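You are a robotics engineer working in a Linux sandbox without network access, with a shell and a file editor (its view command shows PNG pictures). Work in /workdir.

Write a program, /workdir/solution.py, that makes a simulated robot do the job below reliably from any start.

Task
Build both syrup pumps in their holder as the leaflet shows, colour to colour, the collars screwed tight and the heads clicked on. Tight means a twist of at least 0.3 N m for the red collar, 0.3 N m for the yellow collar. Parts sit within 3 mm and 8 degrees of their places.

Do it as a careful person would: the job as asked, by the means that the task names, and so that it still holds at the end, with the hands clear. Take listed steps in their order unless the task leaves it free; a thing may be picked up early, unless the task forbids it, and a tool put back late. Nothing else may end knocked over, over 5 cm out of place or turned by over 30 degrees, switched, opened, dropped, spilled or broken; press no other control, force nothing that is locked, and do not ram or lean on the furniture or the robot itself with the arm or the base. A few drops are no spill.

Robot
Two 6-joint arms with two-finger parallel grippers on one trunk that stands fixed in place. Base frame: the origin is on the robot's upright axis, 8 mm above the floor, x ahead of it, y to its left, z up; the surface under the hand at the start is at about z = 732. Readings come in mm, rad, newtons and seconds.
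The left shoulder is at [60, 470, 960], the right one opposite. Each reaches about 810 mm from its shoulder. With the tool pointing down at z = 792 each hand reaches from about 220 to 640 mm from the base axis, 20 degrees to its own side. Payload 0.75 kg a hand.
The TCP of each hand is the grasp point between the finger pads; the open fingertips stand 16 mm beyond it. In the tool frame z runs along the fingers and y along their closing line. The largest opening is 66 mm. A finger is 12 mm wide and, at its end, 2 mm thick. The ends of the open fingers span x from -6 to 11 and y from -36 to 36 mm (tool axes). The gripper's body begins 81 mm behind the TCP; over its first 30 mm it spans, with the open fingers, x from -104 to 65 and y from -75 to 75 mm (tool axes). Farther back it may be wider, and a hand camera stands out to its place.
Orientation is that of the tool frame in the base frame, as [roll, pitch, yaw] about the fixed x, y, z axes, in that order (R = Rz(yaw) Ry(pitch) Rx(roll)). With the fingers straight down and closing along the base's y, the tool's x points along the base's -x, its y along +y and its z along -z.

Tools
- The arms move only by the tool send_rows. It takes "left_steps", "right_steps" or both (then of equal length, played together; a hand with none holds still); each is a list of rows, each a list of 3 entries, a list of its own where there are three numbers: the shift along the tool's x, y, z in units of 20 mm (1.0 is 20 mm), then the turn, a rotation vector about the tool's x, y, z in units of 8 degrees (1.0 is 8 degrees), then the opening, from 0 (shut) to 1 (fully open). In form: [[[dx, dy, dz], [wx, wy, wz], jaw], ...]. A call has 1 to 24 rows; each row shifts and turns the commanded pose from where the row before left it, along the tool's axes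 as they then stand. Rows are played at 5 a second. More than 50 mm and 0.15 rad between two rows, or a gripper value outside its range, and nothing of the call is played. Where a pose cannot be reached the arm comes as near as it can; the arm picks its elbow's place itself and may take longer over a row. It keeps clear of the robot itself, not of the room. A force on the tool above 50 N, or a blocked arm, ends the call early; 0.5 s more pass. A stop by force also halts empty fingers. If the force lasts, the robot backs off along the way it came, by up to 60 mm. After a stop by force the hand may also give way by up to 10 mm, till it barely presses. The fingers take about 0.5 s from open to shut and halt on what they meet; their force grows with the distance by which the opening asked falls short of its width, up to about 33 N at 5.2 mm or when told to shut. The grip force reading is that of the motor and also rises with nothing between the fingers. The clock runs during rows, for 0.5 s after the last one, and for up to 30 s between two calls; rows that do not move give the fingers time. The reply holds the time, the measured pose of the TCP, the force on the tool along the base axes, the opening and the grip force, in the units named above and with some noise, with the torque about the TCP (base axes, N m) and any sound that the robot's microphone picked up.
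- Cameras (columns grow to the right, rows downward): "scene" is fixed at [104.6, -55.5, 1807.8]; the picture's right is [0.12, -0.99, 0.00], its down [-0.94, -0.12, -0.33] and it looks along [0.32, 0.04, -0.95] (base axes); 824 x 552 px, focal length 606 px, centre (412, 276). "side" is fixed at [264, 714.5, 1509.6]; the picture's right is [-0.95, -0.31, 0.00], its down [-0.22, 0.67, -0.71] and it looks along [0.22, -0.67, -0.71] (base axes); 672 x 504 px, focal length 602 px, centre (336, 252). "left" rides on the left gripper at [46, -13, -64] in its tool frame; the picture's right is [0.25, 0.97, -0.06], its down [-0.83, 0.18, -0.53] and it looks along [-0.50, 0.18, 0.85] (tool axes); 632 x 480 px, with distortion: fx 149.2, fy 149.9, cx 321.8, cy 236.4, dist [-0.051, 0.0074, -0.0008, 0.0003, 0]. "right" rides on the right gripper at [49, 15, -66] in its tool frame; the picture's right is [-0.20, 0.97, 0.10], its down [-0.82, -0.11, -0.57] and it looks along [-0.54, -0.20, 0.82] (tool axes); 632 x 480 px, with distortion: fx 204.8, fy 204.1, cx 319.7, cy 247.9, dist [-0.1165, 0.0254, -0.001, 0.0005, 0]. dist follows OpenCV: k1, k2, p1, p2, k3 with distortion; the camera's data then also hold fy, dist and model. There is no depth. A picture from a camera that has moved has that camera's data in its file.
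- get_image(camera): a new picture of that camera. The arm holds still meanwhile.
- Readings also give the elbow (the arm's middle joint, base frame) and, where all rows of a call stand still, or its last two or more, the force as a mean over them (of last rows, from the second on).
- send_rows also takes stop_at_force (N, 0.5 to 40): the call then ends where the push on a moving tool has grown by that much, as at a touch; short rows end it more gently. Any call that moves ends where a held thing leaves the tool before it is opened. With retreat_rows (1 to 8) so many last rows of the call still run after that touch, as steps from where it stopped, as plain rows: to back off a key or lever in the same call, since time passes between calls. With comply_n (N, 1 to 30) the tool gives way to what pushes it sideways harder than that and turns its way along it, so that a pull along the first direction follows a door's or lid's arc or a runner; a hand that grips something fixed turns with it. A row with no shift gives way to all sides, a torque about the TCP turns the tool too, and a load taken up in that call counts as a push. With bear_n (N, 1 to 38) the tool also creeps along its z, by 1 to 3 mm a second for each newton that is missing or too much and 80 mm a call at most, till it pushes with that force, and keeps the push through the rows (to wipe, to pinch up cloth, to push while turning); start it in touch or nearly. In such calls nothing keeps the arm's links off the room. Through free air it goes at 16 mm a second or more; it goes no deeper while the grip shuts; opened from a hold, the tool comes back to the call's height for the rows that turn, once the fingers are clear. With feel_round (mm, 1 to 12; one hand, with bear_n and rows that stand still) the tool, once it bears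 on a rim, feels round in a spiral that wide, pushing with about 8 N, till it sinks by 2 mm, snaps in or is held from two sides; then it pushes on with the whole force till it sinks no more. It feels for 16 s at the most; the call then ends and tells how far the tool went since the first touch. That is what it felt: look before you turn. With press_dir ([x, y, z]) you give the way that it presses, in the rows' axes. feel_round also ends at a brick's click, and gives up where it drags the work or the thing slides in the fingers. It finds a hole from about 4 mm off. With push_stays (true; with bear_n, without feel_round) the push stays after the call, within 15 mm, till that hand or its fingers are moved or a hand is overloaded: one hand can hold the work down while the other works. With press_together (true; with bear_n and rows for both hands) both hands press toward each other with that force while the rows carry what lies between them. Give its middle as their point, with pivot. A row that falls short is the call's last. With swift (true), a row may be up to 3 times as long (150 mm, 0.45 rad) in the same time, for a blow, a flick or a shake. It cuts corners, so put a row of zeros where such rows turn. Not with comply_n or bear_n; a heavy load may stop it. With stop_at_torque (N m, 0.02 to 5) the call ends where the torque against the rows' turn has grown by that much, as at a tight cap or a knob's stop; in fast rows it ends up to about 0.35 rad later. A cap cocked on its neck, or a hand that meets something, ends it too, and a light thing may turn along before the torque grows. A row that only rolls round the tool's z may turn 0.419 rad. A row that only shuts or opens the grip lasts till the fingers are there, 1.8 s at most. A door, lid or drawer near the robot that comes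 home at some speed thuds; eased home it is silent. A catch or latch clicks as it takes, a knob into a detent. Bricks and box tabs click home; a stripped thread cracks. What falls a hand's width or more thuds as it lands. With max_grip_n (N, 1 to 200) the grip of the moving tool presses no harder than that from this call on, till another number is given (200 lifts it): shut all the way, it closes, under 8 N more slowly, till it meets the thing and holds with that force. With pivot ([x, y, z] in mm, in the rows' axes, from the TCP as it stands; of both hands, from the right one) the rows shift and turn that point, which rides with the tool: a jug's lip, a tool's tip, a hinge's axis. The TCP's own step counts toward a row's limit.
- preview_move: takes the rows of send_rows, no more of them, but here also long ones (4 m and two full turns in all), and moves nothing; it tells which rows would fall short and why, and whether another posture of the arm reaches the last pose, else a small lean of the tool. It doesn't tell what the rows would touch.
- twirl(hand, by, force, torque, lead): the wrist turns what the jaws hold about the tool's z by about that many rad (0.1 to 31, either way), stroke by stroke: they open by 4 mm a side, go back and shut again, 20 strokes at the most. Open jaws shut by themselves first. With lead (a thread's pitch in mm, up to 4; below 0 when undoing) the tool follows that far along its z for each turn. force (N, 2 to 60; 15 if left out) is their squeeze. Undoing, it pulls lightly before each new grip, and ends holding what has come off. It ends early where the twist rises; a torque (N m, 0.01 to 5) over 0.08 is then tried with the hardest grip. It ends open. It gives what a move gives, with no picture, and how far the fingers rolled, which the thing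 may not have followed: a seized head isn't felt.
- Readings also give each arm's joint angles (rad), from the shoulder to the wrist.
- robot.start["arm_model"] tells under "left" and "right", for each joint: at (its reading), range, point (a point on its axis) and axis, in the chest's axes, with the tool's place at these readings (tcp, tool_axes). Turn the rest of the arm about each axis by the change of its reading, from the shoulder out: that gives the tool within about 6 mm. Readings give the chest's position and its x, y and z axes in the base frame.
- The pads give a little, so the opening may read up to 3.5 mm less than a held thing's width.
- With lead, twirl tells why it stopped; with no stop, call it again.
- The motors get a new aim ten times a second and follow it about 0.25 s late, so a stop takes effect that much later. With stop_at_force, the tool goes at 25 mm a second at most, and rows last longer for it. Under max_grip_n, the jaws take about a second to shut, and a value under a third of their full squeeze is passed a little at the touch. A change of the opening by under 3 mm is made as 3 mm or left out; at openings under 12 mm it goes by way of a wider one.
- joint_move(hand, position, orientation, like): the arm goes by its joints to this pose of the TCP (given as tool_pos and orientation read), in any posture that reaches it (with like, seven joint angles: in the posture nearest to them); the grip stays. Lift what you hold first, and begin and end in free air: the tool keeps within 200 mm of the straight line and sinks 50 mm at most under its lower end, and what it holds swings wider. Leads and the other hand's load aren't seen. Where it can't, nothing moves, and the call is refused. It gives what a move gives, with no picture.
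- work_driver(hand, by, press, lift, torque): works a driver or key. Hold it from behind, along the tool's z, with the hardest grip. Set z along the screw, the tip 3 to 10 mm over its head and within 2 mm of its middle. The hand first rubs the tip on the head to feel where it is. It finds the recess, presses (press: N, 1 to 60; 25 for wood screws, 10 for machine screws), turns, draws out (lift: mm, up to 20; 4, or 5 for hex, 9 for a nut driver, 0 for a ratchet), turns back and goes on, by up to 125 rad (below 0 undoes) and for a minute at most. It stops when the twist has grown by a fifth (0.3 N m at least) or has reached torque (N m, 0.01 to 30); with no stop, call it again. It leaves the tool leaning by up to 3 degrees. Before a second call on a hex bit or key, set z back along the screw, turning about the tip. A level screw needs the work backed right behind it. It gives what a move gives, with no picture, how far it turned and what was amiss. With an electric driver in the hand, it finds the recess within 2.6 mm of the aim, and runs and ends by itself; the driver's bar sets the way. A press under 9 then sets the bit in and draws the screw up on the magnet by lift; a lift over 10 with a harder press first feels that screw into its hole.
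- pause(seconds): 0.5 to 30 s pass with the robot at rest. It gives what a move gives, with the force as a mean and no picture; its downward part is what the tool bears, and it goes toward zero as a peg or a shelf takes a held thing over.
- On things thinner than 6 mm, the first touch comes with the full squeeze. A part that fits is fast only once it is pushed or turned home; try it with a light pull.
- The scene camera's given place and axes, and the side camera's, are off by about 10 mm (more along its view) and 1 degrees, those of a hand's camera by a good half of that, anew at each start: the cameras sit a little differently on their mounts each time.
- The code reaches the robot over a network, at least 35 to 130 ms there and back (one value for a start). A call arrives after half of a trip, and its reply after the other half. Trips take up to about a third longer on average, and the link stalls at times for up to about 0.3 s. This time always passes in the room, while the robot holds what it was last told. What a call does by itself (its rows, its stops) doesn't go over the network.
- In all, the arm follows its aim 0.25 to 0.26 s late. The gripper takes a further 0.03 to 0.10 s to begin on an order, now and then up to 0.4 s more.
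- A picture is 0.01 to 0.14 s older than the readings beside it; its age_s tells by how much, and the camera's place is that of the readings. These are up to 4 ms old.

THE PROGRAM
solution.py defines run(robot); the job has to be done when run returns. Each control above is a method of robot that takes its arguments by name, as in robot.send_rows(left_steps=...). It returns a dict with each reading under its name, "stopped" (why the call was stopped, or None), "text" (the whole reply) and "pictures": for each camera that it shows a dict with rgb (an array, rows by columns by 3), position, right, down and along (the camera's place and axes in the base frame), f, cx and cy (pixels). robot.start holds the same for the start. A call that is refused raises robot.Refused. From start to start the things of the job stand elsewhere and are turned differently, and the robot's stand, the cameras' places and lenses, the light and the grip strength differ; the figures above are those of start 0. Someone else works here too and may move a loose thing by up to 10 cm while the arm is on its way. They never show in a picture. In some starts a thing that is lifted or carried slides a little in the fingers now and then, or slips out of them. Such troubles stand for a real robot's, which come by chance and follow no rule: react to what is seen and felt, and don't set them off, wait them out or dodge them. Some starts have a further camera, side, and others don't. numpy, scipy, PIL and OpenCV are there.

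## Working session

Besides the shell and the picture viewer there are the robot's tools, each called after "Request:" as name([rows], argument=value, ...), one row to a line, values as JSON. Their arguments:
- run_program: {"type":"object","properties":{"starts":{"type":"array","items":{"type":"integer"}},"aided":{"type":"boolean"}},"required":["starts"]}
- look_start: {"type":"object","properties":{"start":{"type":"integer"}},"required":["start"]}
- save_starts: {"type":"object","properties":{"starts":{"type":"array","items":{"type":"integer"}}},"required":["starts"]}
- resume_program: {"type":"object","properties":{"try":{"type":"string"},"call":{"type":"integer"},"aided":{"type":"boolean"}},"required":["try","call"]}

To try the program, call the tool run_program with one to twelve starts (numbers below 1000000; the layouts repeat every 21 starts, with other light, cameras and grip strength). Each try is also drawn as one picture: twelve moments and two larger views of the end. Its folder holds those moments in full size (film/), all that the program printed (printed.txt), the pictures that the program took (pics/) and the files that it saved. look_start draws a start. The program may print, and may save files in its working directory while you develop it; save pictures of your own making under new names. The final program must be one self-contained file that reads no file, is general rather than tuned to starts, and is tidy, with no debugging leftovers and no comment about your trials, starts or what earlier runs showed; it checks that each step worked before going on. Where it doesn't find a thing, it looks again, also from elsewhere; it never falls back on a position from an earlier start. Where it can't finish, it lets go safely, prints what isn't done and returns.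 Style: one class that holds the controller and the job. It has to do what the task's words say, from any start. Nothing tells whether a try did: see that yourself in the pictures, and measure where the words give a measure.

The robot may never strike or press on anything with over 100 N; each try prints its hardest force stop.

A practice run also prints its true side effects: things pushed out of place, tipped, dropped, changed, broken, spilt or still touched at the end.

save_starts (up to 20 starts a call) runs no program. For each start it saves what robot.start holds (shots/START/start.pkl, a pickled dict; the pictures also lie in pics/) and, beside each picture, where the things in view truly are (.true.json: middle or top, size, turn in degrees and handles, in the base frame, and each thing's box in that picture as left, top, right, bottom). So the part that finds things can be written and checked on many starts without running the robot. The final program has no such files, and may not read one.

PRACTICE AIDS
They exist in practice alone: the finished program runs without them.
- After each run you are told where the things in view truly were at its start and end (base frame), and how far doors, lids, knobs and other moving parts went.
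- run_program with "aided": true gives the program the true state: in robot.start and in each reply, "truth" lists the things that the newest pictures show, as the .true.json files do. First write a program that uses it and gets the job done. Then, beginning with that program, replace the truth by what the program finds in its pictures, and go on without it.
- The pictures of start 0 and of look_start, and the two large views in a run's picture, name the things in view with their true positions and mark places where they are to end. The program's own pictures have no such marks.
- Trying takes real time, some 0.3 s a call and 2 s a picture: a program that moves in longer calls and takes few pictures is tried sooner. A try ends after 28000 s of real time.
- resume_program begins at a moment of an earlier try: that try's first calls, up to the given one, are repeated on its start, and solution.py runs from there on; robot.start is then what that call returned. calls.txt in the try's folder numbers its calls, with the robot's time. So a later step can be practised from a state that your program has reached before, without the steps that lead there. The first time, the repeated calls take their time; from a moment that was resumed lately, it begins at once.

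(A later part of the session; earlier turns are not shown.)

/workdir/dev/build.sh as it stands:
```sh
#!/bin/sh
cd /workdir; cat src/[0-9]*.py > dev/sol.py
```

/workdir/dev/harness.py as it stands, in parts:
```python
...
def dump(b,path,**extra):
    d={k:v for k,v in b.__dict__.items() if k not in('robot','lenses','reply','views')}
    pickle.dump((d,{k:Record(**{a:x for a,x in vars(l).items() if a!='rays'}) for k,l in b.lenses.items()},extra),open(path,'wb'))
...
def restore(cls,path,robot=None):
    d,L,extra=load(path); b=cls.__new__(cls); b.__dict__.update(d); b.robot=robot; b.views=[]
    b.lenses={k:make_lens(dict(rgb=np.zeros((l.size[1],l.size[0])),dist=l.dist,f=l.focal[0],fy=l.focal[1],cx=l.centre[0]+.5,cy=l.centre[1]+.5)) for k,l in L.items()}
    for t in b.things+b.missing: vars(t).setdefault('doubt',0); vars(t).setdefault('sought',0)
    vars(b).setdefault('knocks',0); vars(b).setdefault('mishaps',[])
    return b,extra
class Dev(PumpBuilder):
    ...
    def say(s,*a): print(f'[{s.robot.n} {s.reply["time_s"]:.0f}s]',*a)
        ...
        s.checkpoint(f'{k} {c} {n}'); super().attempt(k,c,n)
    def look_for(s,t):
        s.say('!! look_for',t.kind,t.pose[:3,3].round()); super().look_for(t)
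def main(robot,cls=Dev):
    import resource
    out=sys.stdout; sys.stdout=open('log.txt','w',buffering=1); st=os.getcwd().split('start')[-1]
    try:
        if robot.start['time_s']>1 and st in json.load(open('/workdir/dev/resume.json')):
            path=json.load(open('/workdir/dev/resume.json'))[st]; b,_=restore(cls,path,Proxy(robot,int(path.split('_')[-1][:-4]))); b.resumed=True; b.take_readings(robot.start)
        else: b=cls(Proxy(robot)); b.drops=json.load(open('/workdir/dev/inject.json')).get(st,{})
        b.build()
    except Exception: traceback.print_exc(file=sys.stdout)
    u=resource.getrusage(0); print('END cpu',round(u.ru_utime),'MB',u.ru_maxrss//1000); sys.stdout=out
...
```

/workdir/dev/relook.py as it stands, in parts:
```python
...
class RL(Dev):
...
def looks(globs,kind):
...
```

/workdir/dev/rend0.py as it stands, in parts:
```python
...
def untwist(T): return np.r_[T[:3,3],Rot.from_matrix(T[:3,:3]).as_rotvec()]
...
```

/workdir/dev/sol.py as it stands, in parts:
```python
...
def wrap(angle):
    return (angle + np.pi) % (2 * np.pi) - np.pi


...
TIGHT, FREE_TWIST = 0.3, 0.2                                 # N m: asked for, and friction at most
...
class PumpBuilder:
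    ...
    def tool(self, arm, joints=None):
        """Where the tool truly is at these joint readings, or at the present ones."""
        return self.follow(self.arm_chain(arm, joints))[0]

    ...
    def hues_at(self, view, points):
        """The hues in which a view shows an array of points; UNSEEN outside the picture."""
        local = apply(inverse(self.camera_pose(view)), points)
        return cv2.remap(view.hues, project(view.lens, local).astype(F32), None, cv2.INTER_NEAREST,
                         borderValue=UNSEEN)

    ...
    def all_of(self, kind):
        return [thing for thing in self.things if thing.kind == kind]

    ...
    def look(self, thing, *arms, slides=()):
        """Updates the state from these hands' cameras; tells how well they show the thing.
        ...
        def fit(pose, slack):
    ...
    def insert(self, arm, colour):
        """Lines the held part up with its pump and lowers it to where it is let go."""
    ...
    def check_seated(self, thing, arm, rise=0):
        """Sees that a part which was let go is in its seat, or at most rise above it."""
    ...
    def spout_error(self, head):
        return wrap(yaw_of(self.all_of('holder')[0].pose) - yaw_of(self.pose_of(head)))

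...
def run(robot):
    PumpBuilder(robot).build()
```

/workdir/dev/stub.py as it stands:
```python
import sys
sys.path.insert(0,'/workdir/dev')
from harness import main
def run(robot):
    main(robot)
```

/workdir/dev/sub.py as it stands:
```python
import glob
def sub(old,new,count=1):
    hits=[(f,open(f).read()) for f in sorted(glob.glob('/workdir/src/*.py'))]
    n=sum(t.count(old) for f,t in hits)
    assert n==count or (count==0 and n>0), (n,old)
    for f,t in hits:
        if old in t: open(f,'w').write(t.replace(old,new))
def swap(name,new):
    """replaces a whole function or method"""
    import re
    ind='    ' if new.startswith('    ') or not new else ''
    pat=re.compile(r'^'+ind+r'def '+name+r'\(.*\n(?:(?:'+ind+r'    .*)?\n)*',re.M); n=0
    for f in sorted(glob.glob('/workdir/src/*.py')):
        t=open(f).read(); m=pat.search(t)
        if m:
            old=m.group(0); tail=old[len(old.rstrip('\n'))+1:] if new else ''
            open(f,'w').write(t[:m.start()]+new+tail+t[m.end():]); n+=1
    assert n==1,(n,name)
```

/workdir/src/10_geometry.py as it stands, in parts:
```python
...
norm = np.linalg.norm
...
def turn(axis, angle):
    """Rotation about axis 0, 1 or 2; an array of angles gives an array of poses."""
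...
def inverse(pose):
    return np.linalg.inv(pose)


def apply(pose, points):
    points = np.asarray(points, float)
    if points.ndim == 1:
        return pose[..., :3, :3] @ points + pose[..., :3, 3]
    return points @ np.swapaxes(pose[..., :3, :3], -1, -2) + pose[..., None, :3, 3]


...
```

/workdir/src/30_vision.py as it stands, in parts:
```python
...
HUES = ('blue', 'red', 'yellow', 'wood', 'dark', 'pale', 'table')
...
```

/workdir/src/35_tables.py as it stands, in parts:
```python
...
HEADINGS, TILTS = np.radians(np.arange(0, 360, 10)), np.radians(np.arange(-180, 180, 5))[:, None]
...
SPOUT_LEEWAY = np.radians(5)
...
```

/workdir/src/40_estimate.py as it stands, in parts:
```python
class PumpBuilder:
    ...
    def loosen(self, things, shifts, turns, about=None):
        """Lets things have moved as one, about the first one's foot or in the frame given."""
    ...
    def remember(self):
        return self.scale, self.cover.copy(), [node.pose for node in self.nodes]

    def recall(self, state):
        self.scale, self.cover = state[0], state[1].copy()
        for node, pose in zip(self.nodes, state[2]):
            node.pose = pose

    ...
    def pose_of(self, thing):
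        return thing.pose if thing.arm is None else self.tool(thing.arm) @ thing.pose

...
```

```bash
cd /workdir && export OPENBLAS_NUM_THREADS=1 && python - <<'E'
import sys; sys.path.insert(0,'/workdir/dev')
from sub import sub
sub('''        others = [slide @ before for slide in slides]
        if thing.kind == 'head':                             # its round body fits at any turn
            others += list(before @ turn(2, HEADINGS[2::2]))
        if not any(fit(before, slack) for slack in (0.4, 1.5, 4)) and others:
            for pose in others:
                fit(pose, 4)
''','''        if not any(fit(before, slack) for slack in (0.4, 1.5, 4)) and slides:
            for slide in slides:
                fit(slide @ before, 4)
''')
sub('''        best = max(fits, key=lambda one: one.rank)
        self.recall(best.state)
        return best.score
''','''        if thing.kind == 'head':                             # its round body fits at any turn
            self.recall(max(fits, key=lambda one: one.rank).state)
            for pose in self.spout_turns(thing, views):
                fit(pose, 1.5)
        best = max(fits, key=lambda one: one.rank)
        self.recall(best.state)
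        return best.score

    def spout_turns(self, head, views):
        """Turned poses of a head at which the views show clearly more of a spout."""
        spouts = apply(self.pose_of(head) @ turn(2, HEADINGS), self.scale * SPOUT)
        shares = np.mean([self.hues_at(view, spouts) == HUES.index(head.colour) for view in views],
                         (0, 2))
        return (head.pose @ turn(2, HEADINGS))[shares > shares[0] + 0.25]
''')
sub('''SPOUT_LEEWAY = np.radians(5)
''','''SPOUT, SPOUT_LEEWAY = np.linspace((-20, 0, 15.6), (-36, 0, 13.5), 6), np.radians(5)
''')
E
sh dev/build.sh; cat > /tmp/t6.py <<'E'
import sys; sys.path.insert(0,'/workdir/dev')
from relook import *
def rp(x):
    try: b,_=restore(RL,f'{x.run}/v/{x.n}.pkl')
    except FileNotFoundError: return None
    b.run=x.run; b.q=list(range(x.n-x.k+1,x.n+1)); b.reply={'time_s':0}
    t=min(b.all_of(x.kind),key=lambda t:norm(b.pose_of(t)[:3,3]-x.at)); p=t.pose; st=b.remember(); s=b.look(t,*list(b.arms.values())[:x.k]); good=t.pose
    out=[s,np.degrees(norm(untwist(inverse(p)@t.pose)[3:])),len(b.tries),('held' if t.arm else 'pump' if t.pump else 'loose')+str(x.k),np.degrees(b.spout_error(t))]
    if t.pump or x.n%4==0:
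        b.recall(st); b.q=list(range(x.n-x.k+1,x.n+1)); a=np.random.default_rng(x.n).uniform(.2,6.08); t.pose=p@turn(2,a); b.loosen([t],1,.02); s2=b.look(t,*list(b.arms.values())[:x.k]); out+=[s2,np.degrees(untwist(inverse(good)@t.pose)[5]),np.degrees(a)]
    return out
X_=looks(['03[5-9]*','0[45]*'],'head')
with Pool(2) as p: R=p.map(rp,X_)
P=[(x,r) for x,r in zip(X_,R) if r]
print(len(P),sum(r[2]>3 for x,r in P))
for x,r in P:
    if r[1]>15: print(x.run[14:],x.n,x.score,np.round(r[:3],2),r[3])
W=[(x,r) for x,r in P if len(r)>5]; print(len(W),'wrong start; not recovered:')
for x,r in W:
    if abs(r[6])>4: print(x.run[14:],x.n,r[3],np.round([r[0]]+r[5:],2))
E
time python /tmp/t6.py
```

```text
900 20
036_start61 681 0.74 [ 0.84 39.23 15.  ] held1
037_start71 950 0.28 [ 0.68 15.26 16.  ] held1
037_start71 955 0.83 [ 0.84 16.21  5.  ] held2
052_start126 837 0.73 [ 0.81 75.07 13.  ] held1
052_start131 853 0.38 [  0.73 136.62  21.  ] loose1
052_start131 855 0.38 [ 0.59 69.96 18.  ] loose1
052_start131 954 0.66 [ 0.76 33.69 15.  ] held1
310 wrong start; not recovered:
035_start55 856 held2 [ 0.83  0.83 94.35 93.97]
035_start56 844 held2 [   0.7     0.34 -124.83  235.04]
035_start56 864 held2 [  0.62   0.28 104.27 103.5 ]
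035_start57 784 held1 [  0.78   0.76 136.15 136.31]
035_start59 764 pump2 [  0.77   0.53 -15.62 342.24]
036_start61 740 held2 [  0.72   0.69 102.22 103.98]
036_start62 724 held2 [  0.74   0.72 122.73  42.48]
036_start64 708 held1 [  0.66   0.49 164.7  164.39]
036_start66 804 held2 [  0.7    0.53 -64.54 295.83]
036_start66 820 held2 [  0.71   0.62 -76.38 283.85]
037_start69 764 held2 [  0.75   0.52  -9.34 342.24]
037_start71 908 held2 [   0.76    0.5  -159.09  202.06]
037_start71 916 loose1 [ 0.    0.   73.44 73.44]
037_start72 692 held2 [ 0.85  0.54 23.25 22.09]
037_start72 744 held2 [  0.78   0.64 128.2  198.7 ]
037_start72 748 held2 [  0.76   0.65 122.39 323.87]
038_start78 64 held2 [  0.8    0.52 -30.55 329.32]
038_start78 72 loose2 [  0.78   0.47 -64.11 293.73]
039_start80 832 held2 [  0.81   0.6  -11.98 345.76]
039_start82 964 loose1 [  0.69   0.53 152.8  153.06]
041_start106 764 pump2 [  0.72   0.64  -5.11 342.24]
041_start87 724 held1 [ 0.6   0.8  43.44 42.48]
041_start88 752 held2 [  0.83   0.81 -88.35 272.47]
041_start88 756 held2 [  0.73   0.72 -88.87 101.51]
041_start89 708 held1 [  0.81   0.62 165.01 164.39]
042_start92 864 held2 [  0.79   0.7  102.79 103.5 ]
042_start94 688 held2 [ 0.79  0.52  8.56 11.86]
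042_start96 764 held2 [  0.83   0.55  -9.35 342.24]
042_start97 700 held1 [ 0.92  0.85 97.53 97.93]
042_start97 720 held2 [ 0.84  0.79 86.06 85.14]
042_start97 772 held2 [ 0.85  0.58 73.97 67.59]
044_start123 864 held2 [  0.57   0.71   4.52 103.5 ]
044_start123 868 held2 [  0.6    0.68   7.62 157.99]
048_start123 928 held1 [  0.67   0.63 130.67 130.32]
048_start123 932 held2 [  0.57   0.69   4.46 317.75]
052_start126 792 held2 [  0.87   0.87  18.74 208.59]
052_start126 832 loose1 [  0.69   0.47 -13.57 345.76]
052_start126 928 held2 [  0.59   0.35 130.5  130.32]
052_start127 724 loose2 [ 0.84  0.63 42.48 42.48]
052_start127 784 held2 [  0.76   0.71 136.19 136.31]
052_start128 48 held1 [  0.81   0.76  -4.16 142.07]
052_start129 768 held1 [  0.82   0.85  78.58 327.01]
052_start130 820 loose2 [  0.57   0.75  -4.39 283.85]
052_start130 908 held2 [  0.66   0.61  62.51 202.06]
052_start131 860 held1 [  0.59   0.66  79.19 295.94]
real	8m7.239s
user	15m6.237s
sys	0m3.287s
```

```bash
cd /workdir && export OPENBLAS_NUM_THREADS=1 && python - <<'E'
import sys; sys.path.insert(0,'/workdir/dev')
from sub import sub
sub('''        if thing.kind == 'head':                             # its round body fits at any turn
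''','''        if thing.kind == 'head' and arms[0] is not thing.arm:    # its round body fits at any turn
''')
sub('shares[0] + 0.25]','shares[0] + 0.1]')
sub('show clearly more of a spout','show more of a spout')
s=open('/workdir/dev/harness.py').read()
s=s.replace('''    def look_for(s,t):''','''    bias=0
    def spout_error(s,h): return wrap(super().spout_error(h)+s.bias)
    def realign(s,h): s.say('!! REALIGN',round(np.degrees(s.spout_error(h)))); super().realign(h)
    def mount(s,a,c):
        t=a.held; super().mount(a,c); ang=t.kind=='head' and s.drops.pop(f'spout {c}',0)
        if ang:
            s.bias=np.radians(ang)
            try:
                for _ in range(4):
                    if abs(s.spout_error(t))>.15: s.realign(t)
            finally: s.bias=0
            s.say('!! now misled'); t.pose=t.pose@turn(2,s.spout_error(t)); s.check_seated(t,min(s.arms.values(),key=lambda a:s.tool(a)[2,3]))
    def tighten(s,t):
        super().tighten(t)
        if s.drops.pop(f'again {t.colour}',0): t.tight=False; raise RuntimeError('test setback')
    def look_for(s,t):''')
open('/workdir/dev/harness.py','w').write(s)
import json
json.dump({'138':{'spout red':115,'spout yellow':-20,'again red':1},'139':{'spout red':-60,'spout yellow':-120},'140':{'spout red':12,'spout yellow':70,'again yellow':1},'141':{'spout yellow':170,'again red':1,'again yellow':1}},open('/workdir/dev/inject.json','w'))
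E
sh dev/build.sh; python dev/lint.py; awk 'length>100' dev/sol.py; cp dev/stub.py solution.py
```

```text
long model 61
attrs never read {None}
```

Request:
run_program(starts=[138,139,140,141,118], aided=true)

```text
start 138: the program ran to its end; ended at 1400 s after 1028 calls; force stops 0; side effects: none; picture: runs/059_start138/film.png
truly, at the start (base frame, mm): strawberry bottle middle [379.0, 85.0, 776.0], turned -31.0 degrees; pump barrel middle [271.0, 274.0, 778.0], turned -151.0 degrees; valve ball middle [498.0, 233.0, 756.0], turned -111.0 degrees; pump spring middle [666.0, 156.0, 746.0], turned 175.0 degrees; pump plunger middle [509.0, 488.0, 757.0], turned -39.0 degrees; mango bottle middle [358.0, -145.0, 776.0], turned -41.0 degrees; pump barrel middle [627.0, -83.0, 778.0], turned 148.0 degrees; valve ball middle [645.0, -163.0, 756.0], turned -88.0 degrees; pump spring middle [269.0, -223.0, 746.0], turned -54.0 degrees; pump plunger middle [453.0, -241.0, 757.0], turned -8.0 degrees; red collar middle [361.0, 232.0, 745.0], turned -13.0 degrees; red pump head middle [392.0, 346.0, 743.0], turned -143.0 degrees; yellow collar middle [525.0, -99.0, 745.0], turned -4.0 degrees; yellow pump head middle [516.0, -210.0, 743.0], turned -99.0 degrees
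truly, at the end (base frame, mm): strawberry bottle middle [515.0, 100.0, 780.0], turned -1.0 degrees; pump barrel middle [516.0, 100.0, 790.0], turned 142.0 degrees; valve ball middle [516.0, 100.0, 782.0], turned -113.0 degrees; pump spring middle [516.0, 100.0, 805.0], turned -147.0 degrees; pump plunger middle [516.0, 99.0, 843.0], turned -98.0 degrees; mango bottle middle [514.0, 5.0, 780.0], turned -1.0 degrees; pump barrel middle [513.0, 5.0, 790.0], turned 166.0 degrees; valve ball middle [513.0, 5.0, 782.0], turned -83.0 degrees; pump spring middle [513.0, 5.0, 805.0], turned 142.0 degrees; pump plunger middle [514.0, 5.0, 843.0], turned 70.0 degrees; red collar middle [515.0, 100.0, 826.0], turned 17.0 degrees; red pump head middle [503.0, 99.0, 868.0], turned -90.0 degrees; yellow collar middle [514.0, 5.0, 826.0], turned -76.0 degrees; yellow pump head middle [501.0, 6.0, 868.0], turned -94.0 degrees; drying rack middle [527.0, 307.0, 748.0], turned -111.0 degrees

start 139: the program ran to its end; ended at 1468 s after 1058 calls; force stops 0; side effects: none; picture: runs/059_start139/film.png
truly, at the start (base frame, mm): strawberry bottle middle [613.0, -72.0, 786.0], turned -76.0 degrees; pump barrel middle [702.0, 307.0, 788.0], turned -67.0 degrees; valve ball middle [517.0, 177.0, 763.0], turned -97.0 degrees; pump spring middle [348.0, 299.0, 753.0], turned -42.0 degrees; pump plunger middle [530.0, 117.0, 744.0], turned 174.0 degrees; mango bottle middle [652.0, 457.0, 786.0], turned 59.0 degrees; pump barrel middle [495.0, -64.0, 792.0], turned -16.0 degrees; valve ball middle [587.0, -247.0, 763.0], turned -96.0 degrees; pump spring middle [451.0, -366.0, 753.0], turned 168.0 degrees; pump plunger middle [459.0, -320.0, 764.0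], turned 83.0 degrees; red collar middle [387.0, -66.0, 752.0], turned -46.0 degrees; red pump head middle [402.0, -221.0, 749.0], turned 24.0 degrees; yellow collar middle [341.0, -189.0, 752.0], turned 4.0 degrees; yellow pump head middle [351.0, 70.0, 749.0], turned 162.0 degrees; drying rack middle [579.0, -335.0, 755.0], turned -96.0 degrees; drying rack middle [528.0, 265.0, 755.0], turned -97.0 degrees
truly, at the end (base frame, mm): strawberry bottle middle [501.0, 39.0, 790.0], turned -95.0 degrees; pump barrel middle [501.0, 40.0, 801.0], turned 169.0 degrees; valve ball middle [501.0, 40.0, 792.0], turned 142.0 degrees; pump spring middle [501.0, 39.0, 817.0], turned 129.0 degrees; pump plunger middle [501.0, 39.0, 860.0], turned 23.0 degrees; mango bottle middle [493.0, -63.0, 790.0], turned 86.0 degrees; pump barrel middle [493.0, -63.0, 801.0], turned -8.0 degrees; valve ball middle [493.0, -63.0, 792.0], turned -48.0 degrees; pump spring middle [493.0, -64.0, 817.0], turned 122.0 degrees; pump plunger middle [493.0, -64.0, 860.0], turned 130.0 degrees; red collar middle [501.0, 39.0, 841.0], turned 151.0 degrees; red pump head middle [487.0, 40.0, 887.0], turned -94.0 degrees; yellow collar middle [493.0, -63.0, 841.0], turned 63.0 degrees; yellow pump head middle [479.0, -62.0, 887.0], turned -95.0 degrees

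start 140: the program ran to its end; ended at 1298 s after 953 calls; force stops 0; side effects: none; picture: runs/059_start140/film.png
truly, at the start (base frame, mm): strawberry bottle middle [362.0, 250.0, 780.0], turned 176.0 degrees; pump barrel middle [361.0, 182.0, 782.0], turned -57.0 degrees; valve ball middle [585.0, 220.0, 760.0], turned -86.0 degrees; pump spring middle [582.0, 133.0, 750.0], turned 131.0 degrees; pump plunger middle [488.0, 490.0, 760.0], turned -170.0 degrees; mango bottle middle [693.0, -286.0, 780.0], turned 162.0 degrees; pump barrel middle [597.0, -42.0, 782.0], turned -113.0 degrees; valve ball middle [417.0, -24.0, 760.0], turned -53.0 degrees; pump spring middle [574.0, 97.0, 744.0], turned -90.0 degrees; pump plunger middle [420.0, 1.0, 770.0], turned 69.0 degrees; red collar middle [435.0, 258.0, 749.0], turned 43.0 degrees; red pump head middle [332.0, 95.0, 746.0], turned 136.0 degrees; yellow collar middle [505.0, -308.0, 749.0], turned -146.0 degrees; yellow pump head middle [517.0, 588.0, 746.0], turned 144.0 degrees; drying rack middle [465.0, -87.0, 752.0], turned -53.0 degrees; drying rack middle [579.0, 299.0, 752.0], turned -86.0 degrees
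truly, at the end (base frame, mm): strawberry bottle middle [507.0, 156.0, 784.0], turned -176.0 degrees; pump barrel middle [508.0, 156.0, 793.0], turned -56.0 degrees; pump spring middle [508.0, 155.0, 808.0], turned 94.0 degrees; pump plunger middle [508.0, 156.0, 846.0], turned 143.0 degrees; mango bottle middle [515.0, 63.0, 784.0], turned -176.0 degrees; pump barrel middle [515.0, 63.0, 793.0], turned -103.0 degrees; valve ball middle [508.0, 156.0, 785.0], turned -3.0 degrees; pump spring middle [514.0, 63.0, 808.0], turned -67.0 degrees; pump plunger middle [514.0, 63.0, 846.0], turned 92.0 degrees; red collar middle [507.0, 156.0, 829.0], turned -8.0 degrees; red pump head middle [495.0, 155.0, 871.0], turned -85.0 degrees; yellow collar middle [515.0, 63.0, 829.0], turned 107.0 degrees; yellow pump head middle [502.0, 62.0, 871.0], turned -87.0 degrees

start 141: the program ran to its end; ended at 1517 s after 1033 calls; force stops 0; side effects: none; picture: runs/059_start141/film.png
truly, at the start (base frame, mm): strawberry bottle middle [381.0, 45.0, 797.0], turned -9.0 degrees; pump barrel middle [341.0, 228.0, 799.0], turned 53.0 degrees; valve ball middle [524.0, 221.0, 773.0], turned -112.0 degrees; pump spring middle [484.0, 361.0, 762.0], turned -146.0 degrees; pump plunger middle [474.0, 264.0, 774.0], turned 116.0 degrees; mango bottle middle [432.0, -441.0, 797.0], turned -42.0 degrees; pump barrel middle [636.0, -408.0, 809.0], turned 62.0 degrees; valve ball middle [531.0, -236.0, 773.0], turned -64.0 degrees; pump spring middle [494.0, -145.0, 755.0], turned -169.0 degrees; pump plunger middle [331.0, -335.0, 774.0], turned -49.0 degrees; red collar middle [641.0, 149.0, 761.0], turned -99.0 degrees; red pump head middle [618.0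, 58.0, 758.0], turned -62.0 degrees; yellow collar middle [587.0, -112.0, 761.0], turned -159.0 degrees; yellow pump head middle [412.0, -292.0, 758.0], turned -26.0 degrees; drying rack middle [572.0, -318.0, 764.0], turned -64.0 degrees; drying rack middle [558.0, 305.0, 764.0], turned -112.0 degrees
truly, at the end (base frame, mm): strawberry bottle middle [497.0, 54.0, 801.0], turned -4.0 degrees; pump barrel middle [497.0, 54.0, 812.0], turned 28.0 degrees; valve ball middle [497.0, 54.0, 803.0], turned -145.0 degrees; pump spring middle [497.0, 53.0, 829.0], turned -155.0 degrees; pump plunger middle [497.0, 53.0, 873.0], turned 132.0 degrees; mango bottle middle [490.0, -52.0, 801.0], turned -5.0 degrees; pump barrel middle [489.0, -52.0, 811.0], turned 94.0 degrees; pump plunger middle [490.0, -52.0, 873.0], turned -88.0 degrees; red collar middle [497.0, 54.0, 853.0], turned -159.0 degrees; red pump head middle [483.0, 54.0, 901.0], turned -94.0 degrees; yellow collar middle [490.0, -52.0, 853.0], turned 135.0 degrees; yellow pump head middle [475.0, -51.0, 901.0], turned -94.0 degrees

start 118: the program ran to its end; ended at 1549 s after 981 calls; force stops 0; side effects: none; picture: runs/059_start118/film.png
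truly, at the start (base frame, mm): strawberry bottle middle [613.0, -72.0, 786.0], turned -76.0 degrees; pump barrel middle [702.0, 307.0, 788.0], turned -67.0 degrees; valve ball middle [517.0, 177.0, 763.0], turned -97.0 degrees; pump spring middle [348.0, 299.0, 753.0], turned -42.0 degrees; pump plunger middle [528.0, 120.0, 749.0], turned -179.0 degrees; mango bottle middle [652.0, 457.0, 786.0], turned 59.0 degrees; pump barrel middle [495.0, -64.0, 792.0], turned -16.0 degrees; valve ball middle [587.0, -247.0, 763.0], turned -96.0 degrees; pump spring middle [451.0, -366.0, 753.0], turned 168.0 degrees; pump plunger middle [459.0, -320.0, 764.0], turned 83.0 degrees; red collar middle [387.0, -66.0, 752.0], turned -46.0 degrees; red pump head middle [402.0, -221.0, 749.0], turned 24.0 degrees; yellow collar middle [341.0, -189.0, 752.0], turned 4.0 degrees; yellow pump head middle [351.0, 70.0, 749.0], turned 162.0 degrees; drying rack middle [579.0, -335.0, 755.0], turned -96.0 degrees
truly, at the end (base frame, mm): strawberry bottle middle [501.0, 39.0, 790.0], turned -96.0 degrees; pump barrel middle [501.0, 40.0, 801.0], turned -102.0 degrees; pump spring middle [502.0, 40.0, 817.0], turned -138.0 degrees; pump plunger middle [501.0, 39.0, 860.0], turned 81.0 degrees; mango bottle middle [493.0, -64.0, 790.0], turned 85.0 degrees; pump barrel middle [492.0, -64.0, 801.0], turned -17.0 degrees; valve ball middle [492.0, -64.0, 792.0], turned -157.0 degrees; pump spring middle [492.0, -65.0, 817.0], turned 126.0 degrees; pump plunger middle [493.0, -64.0, 860.0], turned 141.0 degrees; red collar middle [501.0, 39.0, 841.0], turned -67.0 degrees; red pump head middle [487.0, 41.0, 887.0], turned -96.0 degrees; yellow collar middle [493.0, -64.0, 841.0],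 turned 44.0 degrees; yellow pump head middle [478.0, -63.0, 887.0], turned -95.0 degrees; drying rack middle [578.0, -335.0, 755.0], turned -96.0 degrees
```

```bash
cd /workdir && cp dev/sol.py solution.py; echo '{}' > dev/inject.json; for s in 138 139 140 141 118; do echo == $s; grep -A1 "misled\|test setback" runs/059_start$s/log.txt | grep look | sed 's/\[0\.[^]]*\]//' | cut -c1-150; grep "!!\|trying\|Stopped\|Both\|reach\|Trace\|STOP" runs/059_start$s/log.txt | cut -c1-110 | tr '\n' '|'; echo; grep -A12 "test setback" runs/059_start$s/log.txt | grep stroke; done
```

```text
== 138
[869 1225s]   look2 0.71  head at [504.8 100.6 126.2] ax [ 0.4 -1.9] yaw 114 ERR [11.1 -0.2 -1.4] tyaw 25.0 moved 0.2 114.8
[1009 1377s]   look2 0.75  head at [503.    4.1 125.6] ax [-0.8 -0.6] yaw -21 ERR [10.5  0.7 -1.3] tyaw -111.0 moved 0.6 20.3
red collar: the collar is not where it was seen; trying again|[399 603s] !! look_for collar [350. 232.   0.]|red collar: test setback; trying again|[803 1156s] !! REALIGN 115|[825 1177s] !! REALIGN 65|[848 1203s] !! REALIGN 13|[867 1225s] !! now misled|[869 1225s] !! REALIGN -115|[891 1250s] !! REALIGN -63|[913 1274s] !! REALIGN -13|[982 1350s] !! REALIGN -20|[1007 1377s] !! now misled|[1009 1377s] !! REALIGN 20|Both pumps are built.|
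[584 875s]   stroke left 55 28 87 76 45 66 w 36.3 off [ 3.1 -0.9  2.4]
== 139
[834 1225s]   look2 0.82  head at [514.2  33.8 138.4] ax [-1.2  1.2] yaw -63 ERR [-12.9   5.9   2.8] tyaw -153.0 moved 0.2 58.8
[990 1390s]   look2 0.72  head at [504.7 -69.  138.9] ax [3.4 1.3] yaw -124 ERR [-12.    5.7   2.4] tyaw 146.0 moved 0.2 120.0
yellow bottle: the bottle is not where it was seen; trying again|[105 214s] !! look_for bottle [665. 453.   0.]|  [587] left hand out of reach, approached as far as the arm can: row 1 (row 1: the arm can't take that pose f|[790 1181s] !! REALIGN -61|[814 1209s] !! REALIGN -9|[832 1225s] !! now misled|[834 1225s] !! REALIGN 59|[858 1247s] !! REALIGN 8|[924 1324s] !! REALIGN -120|[947 1352s] !! REALIGN -68|[968 1373s] !! REALIGN -17|[988 1390s] !! now misled|[990 1390s] !! REALIGN 120|[1011 1408s] !! REALIGN 70|[1037 1438s] !! REALIGN 18|Both pumps are built.|
== 140
[793 1120s]   look2 0.64  head at [506.1 175.2 125.8] ax [ 0.1 -0.6] yaw 17 ERR [  1.4 -19.5   0.1] tyaw -74.0 moved 1.1 11.7
[904 1237s]   look2 0.73  head at [515.5  81.8 125.3] ax [-1.5  0.2] yaw 76 ERR [ -0.4 -19.    0.6] tyaw -15.0 moved 0.4 71.1
yellow collar: test setback; trying again|[773 1100s] !! REALIGN 12|[791 1120s] !! now misled|[793 1120s] !! REALIGN -12|[857 1190s] !! REALIGN 69|[880 1218s] !! REALIGN 18|[902 1237s] !! now misled|[904 1237s] !! REALIGN -71|[927 1265s] !! REALIGN -20|Both pumps are built.|
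[721 1045s]   stroke left 55 98 53 98 59 88 w 35.1 off [5.3 0.7 3.6]
== 141
[940 1399s]   look2 0.67  head at [492.5 -58.  145. ] ax [ 2.1 -0.2] yaw 165 ERR [-3.3  5.5  0.7] tyaw 76.0 moved 0.5 169.4
red collar: test setback; trying again|yellow collar: test setback; trying again|  [742] right hand out of reach, approached as far as the arm can: row 1 (row 1: the arm can't take that pose |[845 1282s] !! REALIGN 170|[870 1311s] !! REALIGN 120|[896 1344s] !! REALIGN 67|[918 1371s] !! REALIGN 17|[938 1399s] !! now misled|[940 1399s] !! REALIGN -169|[968 1436s] !! REALIGN -118|[989 1457s] !! REALIGN -67|[1013 1489s] !! REALIGN -15|Both pumps are built.|
[566 898s]   stroke left 77 75 86 43 16 34 52 80 w 29.2 off [  4.9 -12.    8.3]
[741 1144s]   stroke right 55 62 105 72 72 47 w 37.7 off [-6.4 -5.   3.6]
== 118
[39 84s] !! look_for plunger [0. 0. 0.]|  [166] STOP stopped in row 6 (left hand): the held thing left the tool; the commanded pose is now the measure|yellow bottle: stopped in row 6 (left hand): the held thing left the tool; the commanded pose is now the measu|[168 380s] !! look_for bottle [652. 443. 124.]|  [232] STOP stopped in row 5 (right hand): the held thing left the tool; the commanded pose is now the measur|yellow bottle: stopped in row 5 (right hand): the held thing left the tool; the commanded pose is now the meas|[235 498s] !! look_for bottle [396. 220. 125.]|Both pumps are built.|
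```

```bash
cd /workdir && python - <<'E'
import sys; sys.path.insert(0,'/workdir/dev')
from sub import sub
sub('''            rising = len(twists) > 4 and twists[-1] > np.median(twists) + 0.15
''','''            rising = twists and self.net_twists(twists)[-1] > 0.15
''')
sub('''        gains = np.array(twists[-4:]) - min(np.median(twists or 0), FREE_TWIST)
''','''        gains = self.net_twists(twists)[-4:]
''')
sub('''    def is_tight(self, twists):
''','''    def net_twists(self, twists):
        """Twist readings less what the joints' friction puts into them."""
        return np.array(twists) - min(np.median(twists or 0), FREE_TWIST)

    def is_tight(self, twists):
''')
sub('''        if thing.kind == 'head' and arms[0] is not thing.arm:    # its round body fits at any turn
''','''        if thing.kind == 'head' and arms[0] is not thing.arm:
''')
sub('''        """Turned poses of a head at which the views show more of a spout."""''','''        """A head's round body fits at any turn; at these the views show more of a spout."""''')
E
sh dev/build.sh; python dev/lint.py; awk 'length>100' dev/sol.py; cp dev/sol.py solution.py; cp dev/sol.py dev/final_060.py; diff dev/final_056.py solution.py | grep -c '^[<>]'; sed -n 1,32p solution.py; grep -n "open(\|pickle\|print(" solution.py
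```

```text
long model 61
attrs never read {None}
112
"""Builds two syrup pumps in their holder.

The parts are found by drawing models of them into the pictures.  One Kalman filter holds the
parts' poses together with the errors of the arms and cameras, so every picture also calibrates
the robot.  Poses are 4x4 matrices in mm, in the base's axes with z = 0 on the table top.
"""
import itertools
from collections import Counter, namedtuple
from contextlib import suppress
from functools import lru_cache
from types import SimpleNamespace as Record

import cv2
import numpy as np
from scipy.linalg import block_diag
from scipy.spatial import ConvexHull, cKDTree
from scipy.spatial.transform import Rotation

F32 = np.float32
X, Y, Z = np.eye(3)
norm = np.linalg.norm


# ---------------------------------------------------------------- poses

def shift(*vector):
    pose = np.eye(4)
    pose[:3, 3] = np.ravel(vector)
    return pose


def turn(axis, angle):
1615:            print(f'The {kind} was let go over the {colour} barrel and lies nowhere else.')
2253:            print(f'{colour} {kind}: {setback}; trying again')
2268:            print('Both pumps are built.')
2270:            print(f'Stopped: {trouble}. Not done:',
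```

Request:
run_program(starts=[132,133,134,135,136,137])

```text
start 132: the program ran to its end; ended at 1306 s after 862 calls; force stops 0; side effects: none; picture: runs/060_start132/film.png
truly, at the start (base frame, mm): strawberry bottle middle [374.0, 405.0, 778.0], turned 115.0 degrees; pump barrel middle [563.0, 201.0, 780.0], turned -81.0 degrees; valve ball middle [454.0, 229.0, 757.0], turned -98.0 degrees; pump spring middle [510.0, 184.0, 748.0], turned -106.0 degrees; pump plunger middle [285.0, 71.0, 758.0], turned -78.0 degrees; mango bottle middle [421.0, -404.0, 778.0], turned -47.0 degrees; pump barrel middle [348.0, -125.0, 780.0], turned 107.0 degrees; valve ball middle [613.0, -89.0, 757.0], turned -98.0 degrees; pump spring middle [481.0, -94.0, 742.0], turned -17.0 degrees; pump plunger middle [472.0, -274.0, 758.0], turned 142.0 degrees; red collar middle [416.0, -30.0, 747.0], turned -176.0 degrees; red pump head middle [236.0, 118.0, 744.0], turned 123.0 degrees; yellow collar middle [344.0, 27.0, 747.0], turned -54.0 degrees; yellow pump head middle [602.0, 13.0, 744.0], turned 22.0 degrees; drying rack middle [601.0, -168.0, 750.0], turned -98.0 degrees; drying rack middle [465.0, 308.0, 750.0], turned -98.0 degrees
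truly, at the end (base frame, mm): strawberry bottle middle [468.0, 82.0, 782.0], turned 95.0 degrees; pump barrel middle [468.0, 82.0, 791.0], turned -104.0 degrees; pump spring middle [468.0, 82.0, 806.0], turned -143.0 degrees; pump plunger middle [468.0, 82.0, 844.0], turned -66.0 degrees; mango bottle middle [476.0, -11.0, 782.0], turned -86.0 degrees; pump barrel middle [476.0, -11.0, 791.0], turned 70.0 degrees; pump spring middle [476.0, -11.0, 806.0], turned 71.0 degrees; pump plunger middle [476.0, -10.0, 844.0], turned 127.0 degrees; red collar middle [468.0, 82.0, 827.0], turned 30.0 degrees; red pump head middle [456.0, 81.0, 869.0], turned -86.0 degrees; yellow collar middle [476.0, -11.0, 827.0], turned 130.0 degrees; yellow pump head middle [463.0, -11.0, 869.0], turned -85.0 degrees; drying rack middle [465.0, 308.0, 750.0], turned -98.0 degrees
yellow spring: the spring is not where it was seen; trying again
red collar: the collar sits askew; trying again
Both pumps are built.

start 133: the program ran to its end; ended at 1184 s after 754 calls; force stops 0; side effects: none; picture: runs/060_start133/film.png
truly, at the start (base frame, mm): strawberry bottle middle [324.0, 260.0, 784.0], turned -90.0 degrees; pump barrel middle [663.0, 456.0, 786.0], turned 86.0 degrees; valve ball middle [509.0, 282.0, 764.0], turned -67.0 degrees; pump spring middle [576.0, 131.0, 754.0], turned -10.0 degrees; pump plunger middle [288.0, 502.0, 764.0], turned 24.0 degrees; mango bottle middle [453.0, -130.0, 784.0], turned 47.0 degrees; pump barrel middle [372.0, 86.0, 786.0], turned -161.0 degrees; valve ball middle [571.0, -94.0, 764.0], turned -78.0 degrees; pump spring middle [563.0, -304.0, 754.0], turned -175.0 degrees; pump plunger middle [482.0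, 32.0, 768.0], turned 99.0 degrees; red collar middle [361.0, 365.0, 753.0], turned -70.0 degrees; red pump head middle [363.0, 187.0, 750.0], turned 0.0 degrees; yellow collar middle [362.0, -317.0, 753.0], turned -115.0 degrees; yellow pump head middle [329.0, 13.0, 750.0], turned 116.0 degrees; drying rack middle [477.0, 356.0, 756.0], turned -67.0 degrees; drying rack middle [588.0, -172.0, 756.0], turned -78.0 degrees
truly, at the end (base frame, mm): strawberry bottle middle [484.0, 124.0, 788.0], turned -86.0 degrees; pump barrel middle [493.0, 31.0, 797.0], turned 50.0 degrees; valve ball middle [484.0, 123.0, 790.0], turned -90.0 degrees; pump spring middle [484.0, 123.0, 812.0], turned 31.0 degrees; pump plunger middle [484.0, 124.0, 851.0], turned -112.0 degrees; mango bottle middle [493.0, 30.0, 788.0], turned 96.0 degrees; pump barrel middle [484.0, 123.0, 797.0], turned -150.0 degrees; pump spring middle [492.0, 31.0, 812.0], turned 158.0 degrees; pump plunger middle [493.0, 30.0, 851.0], turned 154.0 degrees; red collar middle [484.0, 124.0, 834.0], turned -114.0 degrees; red pump head middle [471.0, 122.0, 877.0], turned -84.0 degrees; yellow collar middle [493.0, 30.0, 834.0], turned 120.0 degrees; yellow pump head middle [480.0, 29.0, 876.0], turned -85.0 degrees; drying rack middle [477.0, 356.0, 756.0], turned -67.0 degrees
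Both pumps are built.

start 134: the program ran to its end; ended at 624 s after 238 calls; force stops 0; side effects: none; picture: runs/060_start134/film.png
truly, at the start (base frame, mm): strawberry bottle middle [377.0, 185.0, 791.0], turned -7.0 degrees; pump barrel middle [297.0, 293.0, 793.0], turned -108.0 degrees; valve ball middle [563.0, 215.0, 770.0], turned -69.0 degrees; pump spring middle [632.0, 371.0, 760.0], turned -2.0 degrees; pump plunger middle [624.0, 155.0, 770.0], turned 174.0 degrees; mango bottle middle [630.0, -176.0, 801.0], turned 55.0 degrees; pump barrel middle [542.0, -428.0, 793.0], turned 79.0 degrees; pump spring middle [637.0, -14.0, 760.0], turned 143.0 degrees; pump plunger middle [499.0, -232.0, 770.0], turned 2.0 degrees; red collar middle [493.0, 473.0, 759.0], turned 84.0 degrees; red pump head middle [331.0, -363.0, 756.0], turned 178.0 degrees; yellow collar middle [454.0, -125.0, 759.0], turned -130.0 degrees; yellow pump head middle [771.0, 396.0, 756.0], turned 4.0 degrees; drying rack middle [661.0, -164.0, 762.0], turned -45.0 degrees
truly, at the end (base frame, mm): strawberry bottle middle [377.0, 185.0, 791.0], turned -7.0 degrees; pump barrel middle [297.0, 293.0, 793.0], turned -108.0 degrees; valve ball middle [563.0, 215.0, 770.0], turned -69.0 degrees; pump spring middle [632.0, 371.0, 760.0], turned -2.0 degrees; pump plunger middle [624.0, 155.0, 770.0], turned 174.0 degrees; mango bottle middle [630.0, -176.0, 801.0], turned 55.0 degrees; pump barrel middle [542.0, -428.0, 793.0], turned 79.0 degrees; valve ball middle [602.0, -106.0, 770.0], turned -45.0 degrees; pump spring middle [748.0, -63.0, 753.0], turned -113.0 degrees; pump plunger middle [499.0, -232.0, 770.0], turned 2.0 degrees; red collar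 middle [493.0, 473.0, 759.0], turned 84.0 degrees; red pump head middle [331.0, -363.0, 756.0], turned 178.0 degrees; yellow collar middle [454.0, -125.0, 759.0], turned -130.0 degrees; yellow pump head middle [771.0, 396.0, 756.0], turned 4.0 degrees; drying rack middle [533.0, 292.0, 762.0], turned -69.0 degrees
red bottle: stopped in row 7 (right hand): the held thing left the tool; the commanded pose is now the measured one; trying again
red bottle: no hand can get at the spring; trying again
red bottle: no hand can get at the spring; trying again
red bottle: no hand can get at the spring; trying again
red bottle: no hand can get at the spring; trying again
red bottle: no hand can get at the spring; trying again
red bottle: no hand can get at the spring; trying again
red bottle: no hand can get at the spring; trying again
red bottle: no hand can get at the spring; trying again
red bottle: no hand can get at the spring; trying again
red bottle: no hand can get at the spring; trying again
red bottle: no hand can get at the spring; trying again
red bottle: no hand can get at the spring; trying again
red bottle: no hand can get at the spring; trying again
Stopped: too many setbacks. Not done: red bottle, yellow bottle, red barrel, yellow barrel, red ball, yellow ball, red spring, yellow spring, red plunger, yellow plunger, red collar, yellow collar, red head, yellow head

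start 135: the program ran to its end; ended at 1212 s after 789 calls; force stops 0; side effects: none; picture: runs/060_start135/film.png
truly, at the start (base frame, mm): strawberry bottle middle [711.0, 362.0, 787.0], turned -136.0 degrees; pump barrel middle [409.0, 524.0, 789.0], turned 93.0 degrees; valve ball middle [529.0, 283.0, 766.0], turned -94.0 degrees; pump spring middle [651.0, 361.0, 757.0], turned -175.0 degrees; pump plunger middle [512.0, 121.0, 771.0], turned -119.0 degrees; mango bottle middle [299.0, -186.0, 787.0], turned 3.0 degrees; pump barrel middle [465.0, -42.0, 789.0], turned 176.0 degrees; pump spring middle [549.0, -353.0, 757.0], turned 39.0 degrees; pump plunger middle [672.0, -312.0, 767.0], turned -107.0 degrees; red collar middle [400.0, 123.0, 756.0], turned 170.0 degrees; red pump head middle [635.0, 409.0, 753.0], turned 159.0 degrees; yellow collar middle [369.0, 46.0, 756.0], turned 146.0 degrees; yellow pump head middle [342.0, -300.0, 753.0], turned 6.0 degrees; drying rack middle [502.0, -201.0, 759.0], turned -116.0 degrees; drying rack middle [535.0, 364.0, 759.0], turned -94.0 degrees
truly, at the end (base frame, mm): strawberry bottle middle [509.0, 136.0, 791.0], turned -180.0 degrees; pump barrel middle [509.0, 136.0, 800.0], turned 35.0 degrees; pump spring middle [509.0, 137.0, 816.0], turned 179.0 degrees; pump plunger middle [510.0, 136.0, 855.0], turned -119.0 degrees; mango bottle middle [511.0, 40.0, 791.0], turned 90.0 degrees; pump barrel middle [511.0, 40.0, 800.0], turned -174.0 degrees; pump spring middle [511.0, 41.0, 816.0], turned 149.0 degrees; pump plunger middle [511.0, 40.0, 855.0], turned -35.0 degrees; red collar middle [509.0, 136.0, 837.0], turned -168.0 degrees; red pump head middle [497.0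, 136.0, 880.0], turned -89.0 degrees; yellow collar middle [511.0, 40.0, 837.0], turned 159.0 degrees; yellow pump head middle [498.0, 40.0, 880.0], turned -89.0 degrees; drying rack middle [535.0, 364.0, 759.0], turned -94.0 degrees
Both pumps are built.

start 136: the program ran to its end; ended at 1188 s after 809 calls; force stops 0; side effects: none; picture: runs/060_start136/film.png
truly, at the start (base frame, mm): strawberry bottle middle [303.0, 189.0, 786.0], turned -36.0 degrees; pump barrel middle [611.0, 65.0, 788.0], turned -51.0 degrees; valve ball middle [595.0, 284.0, 764.0], turned -101.0 degrees; pump spring middle [478.0, 151.0, 754.0], turned -58.0 degrees; pump plunger middle [602.0, 158.0, 765.0], turned -167.0 degrees; mango bottle middle [658.0, -405.0, 786.0], turned -119.0 degrees; pump barrel middle [660.0, -90.0, 788.0], turned 107.0 degrees; valve ball middle [552.0, -166.0, 764.0], turned -88.0 degrees; pump spring middle [491.0, -144.0, 754.0], turned 116.0 degrees; pump plunger middle [403.0, -55.0, 765.0], turned -23.0 degrees; red collar middle [502.0, 337.0, 753.0], turned 43.0 degrees; red pump head middle [322.0, 84.0, 750.0], turned -61.0 degrees; yellow collar middle [374.0, 4.0, 753.0], turned 65.0 degrees; yellow pump head middle [344.0, -89.0, 750.0], turned 142.0 degrees; drying rack middle [555.0, -251.0, 756.0], turned -88.0 degrees
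truly, at the end (base frame, mm): strawberry bottle middle [501.0, 92.0, 790.0], turned -3.0 degrees; pump barrel middle [502.0, 92.0, 800.0], turned -31.0 degrees; valve ball middle [502.0, 92.0, 792.0], turned -109.0 degrees; pump spring middle [502.0, 92.0, 816.0], turned -38.0 degrees; pump plunger middle [501.0, 92.0, 857.0], turned 178.0 degrees; mango bottle middle [497.0, -7.0, 790.0], turned -93.0 degrees; pump barrel middle [497.0, -7.0, 800.0], turned 140.0 degrees; valve ball middle [497.0, -7.0, 792.0], turned -97.0 degrees; pump spring middle [497.0, -6.0, 816.0], turned 65.0 degrees; pump plunger middle [497.0, -7.0, 857.0], turned -79.0 degrees; red collar middle [501.0, 92.0, 839.0], turned 1.0 degrees; red pump head middle [488.0, 93.0, 884.0], turned -92.0 degrees; yellow collar middle [497.0, -7.0, 839.0], turned 52.0 degrees; yellow pump head middle [484.0, -7.0, 884.0], turned -92.0 degrees
yellow collar: the collar did not go in; trying again
Both pumps are built.

start 137: the program ran to its end; ended at 1252 s after 808 calls; force stops 0; side effects: none; picture: runs/060_start137/film.png
truly, at the start (base frame, mm): strawberry bottle middle [423.0, 358.0, 782.0], turned -36.0 degrees; pump barrel middle [362.0, 490.0, 784.0], turned 44.0 degrees; valve ball middle [519.0, 459.0, 761.0], turned -108.0 degrees; pump spring middle [588.0, 119.0, 751.0], turned -109.0 degrees; pump plunger middle [588.0, 390.0, 762.0], turned 169.0 degrees; mango bottle middle [417.0, 140.0, 782.0], turned -115.0 degrees; pump barrel middle [436.0, 200.0, 784.0], turned 82.0 degrees; valve ball middle [524.0, -15.0, 761.0], turned -80.0 degrees; pump spring middle [508.0, 65.0, 751.0], turned 149.0 degrees; pump plunger middle [374.0, -122.0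, 762.0], turned 38.0 degrees; red collar middle [626.0, -11.0, 750.0], turned -133.0 degrees; red pump head middle [312.0, 287.0, 747.0], turned 44.0 degrees; yellow collar middle [406.0, -188.0, 750.0], turned 132.0 degrees; yellow pump head middle [398.0, 262.0, 747.0], turned 20.0 degrees; drying rack middle [537.0, -98.0, 753.0], turned -80.0 degrees; drying rack middle [546.0, 538.0, 753.0], turned -108.0 degrees
truly, at the end (base frame, mm): strawberry bottle middle [512.0, 263.0, 786.0], turned -5.0 degrees; pump barrel middle [512.0, 263.0, 796.0], turned 12.0 degrees; valve ball middle [512.0, 263.0, 788.0], turned -74.0 degrees; pump spring middle [512.0, 263.0, 812.0], turned -133.0 degrees; pump plunger middle [512.0, 263.0, 852.0], turned 157.0 degrees; mango bottle middle [505.0, 165.0, 786.0], turned -95.0 degrees; pump barrel middle [505.0, 165.0, 796.0], turned 73.0 degrees; valve ball middle [505.0, 165.0, 788.0], turned -86.0 degrees; pump spring middle [505.0, 165.0, 812.0], turned 109.0 degrees; pump plunger middle [505.0, 165.0, 852.0], turned 82.0 degrees; red collar middle [512.0, 263.0, 834.0], turned -16.0 degrees; red pump head middle [499.0, 264.0, 878.0], turned -94.0 degrees; yellow collar middle [505.0, 165.0, 834.0], turned 157.0 degrees; yellow pump head middle [492.0, 166.0, 879.0], turned -94.0 degrees; drying rack middle [545.0, 538.0, 753.0], turned -109.0 degrees
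Both pumps are built.
```

```bash
cd /workdir && ls runs/060_start134/pics | grep png | sed -n 22,50p | tr '\n' ' '; sed -n 44,127p src/20_shapes.py
```

```text
054_right.png 056_right.png 062_right.png 070_scene.png 072_left.png 074_left.png 078_right.png 081_right.png 084_right.png 087_right.png 089_scene.png 091_right.png 093_right.png 095_right.png 098_right.png 100_right.png 102_right.png 104_scene.png 106_right.png 108_right.png 110_right.png 113_right.png 115_right.png 117_right.png 119_scene.png 121_right.png 123_right.png 125_right.png 127_right.png 
@lru_cache(None)
def model(kind, colour=None):
    """The solids of a thing at its nominal size, standing on its origin."""
    if kind == 'holder':
        solids = holder_solids(colour)
    elif kind == 'leaflet':
        solids = [block((0, -210, z), (2, 210, z + 34), 'white', turn(1, 0.52))
                  for z in range(0, 306, 34)] + [block((0, -210, 0), (192, 210, 2), 'white')]
    elif kind == 'rack':
        solids = [block((-115, -35, 0), (115, 35, 9.8), 'wood'),
                  tube(5.5, 10, 20.7, 'wood', 0, shift(85 * X)),
                  tube(5, 10, 18, 'wood', 0, shift(30 * X)),
                  tube(13, 10, 18, 'wood', 10, shift(-25 * X)),
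                  tube(11, 10, 34, 'wood', 5, shift(-85 * X))]
    elif kind == 'bottle':
        shoulder = np.r_[corners((-25, -25, 73.1), (25, 25, 75.6)),
                         corners((-14, -14, 78), (14, 14, 78.4))]
        solids = [block((-25, -25, 0), (25, 25, 34.4), 'white'),
                  block((-25, -25, 34.4), (25, 25, 73.1), colour), hull(shoulder, 'white'),
                  tube(15.9, 76, 94, 'white', 12.7), tube(12.7, 76, 78.6, 'hole')]
    elif kind == 'barrel':
        solids = [tube(3.9, 0, 35.3, 'milk'), tube(11.7, 35.3, 86.2, 'milk', 9.8),
                  tube(15.5, 86.2, 88.2, 'milk', 9.8), tube(12, 88.2, 98, 'milk', 9.8),
                  hull(np.r_[tube(3.7, 29, 30, 'milk').points,
                             tube(11, 35.5, 36, 'milk').points], 'milk')]
    elif kind == 'ball':
        solids = [sphere(6, 'blue')]
    elif kind == 'spring':
        solids = [tube(8.2, 0, 29.5, 'steel', 6.8)]
    elif kind == 'plunger':
        solids = [tube(8.4, 0, 12.4, 'black'), tube(4.9, 12.4, 42.3, 'black'),
                  tube(3.5, 42.3, 52, 'black')]
    elif kind == 'collar':
        solids = [tube(20.1, 0, 15, colour, 16.6), tube(20.1, 15, 17.3, colour, 12.8),
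                  tube(15.5, 17.3, 28, colour, 12.8), tube(13, 25, 28, colour),
                  tube(5.2, 24.9, 28.1, 'hole')]
    elif kind == 'head':
        spout = shift(15.6 * Z) @ turn(1, -np.pi / 2)
        solids = [tube(10.5, 0, 13, colour), tube(14, 13, 20, colour), tube(12.4, 20, 22, colour),
                  tube(3.5, 10, 32.5, colour, 0, spout),
                  tube(3.5, 0, 9, colour, 0, spout @ shift(31.5 * Z) @ turn(1, -0.62))]
    elif kind == 'finger':
        solids = [hull(np.r_[corners((-1.5, 0, 15.7), (8.5, 1.7, 15.8)),
                             corners((-25.1, 6.5, -50), (21.5, 31, -49.9))] * (1, colour, 1),
                       'robot')]
    elif kind == 'knuckle':
        solids = [hull(np.r_[corners((-18, 4, -28), (18, 24, -27.9)),
                             corners((-27, 7, -80), (23, 34, -42)),
                             corners((-27, 7, -80), (29, 30, -53))] * (1, colour, 1), 'robot')]
    elif kind == 'palm':
        solids = [block((-38, -75, -111), (38, 75, -78), 'robot'),
                  block((-115, -27, -150), (-30, 27, -103), 'robot'),
                  block((-38, -38, -235), (38, 38, -111), 'robot')]
    elif kind == 'camera':
        solids = [block((-28, -16, -38), (21, 16, -4), 'robot')]
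    elif kind == 'forearm':
        solids = [block((-40, -42, -42), (FOREARM, 42, 42), 'robot')]
    else:
        raise ValueError(kind)
    points = np.vstack([solid.points for solid in solids])
    middle = (points.min(0) + points.max(0)) / 2
    return Record(solids=solids, middle=middle, radius=norm(points - middle, axis=1).max(),
                  box=corners(points.min(0), points.max(0)))


def chords(points, count):
    """Points along all straight lines between the given ones."""
    first, second = np.triu_indices(len(points), 1)
    share = np.linspace(0, 1, count)[:, None, None]
    return (points[first] * share + points[second] * (1 - share)).reshape(-1, 3)


@lru_cache(None)
def skin(kind, colour=None):
    """A thinned cloud of points over a model, its corners included."""
    shape = model(kind, colour)
    points = np.vstack([solid.points for solid in shape.solids]
                       + [chords(solid.points, 25) for solid in shape.solids])
    cell = 3 if kind == 'finger' else np.clip(shape.radius / 4, 4, 30)
    keep = np.unique(np.round(points / cell), axis=0, return_index=True)[1]
    return points[np.union1d(keep, np.arange(len(shape.solids[0].points)))]
```

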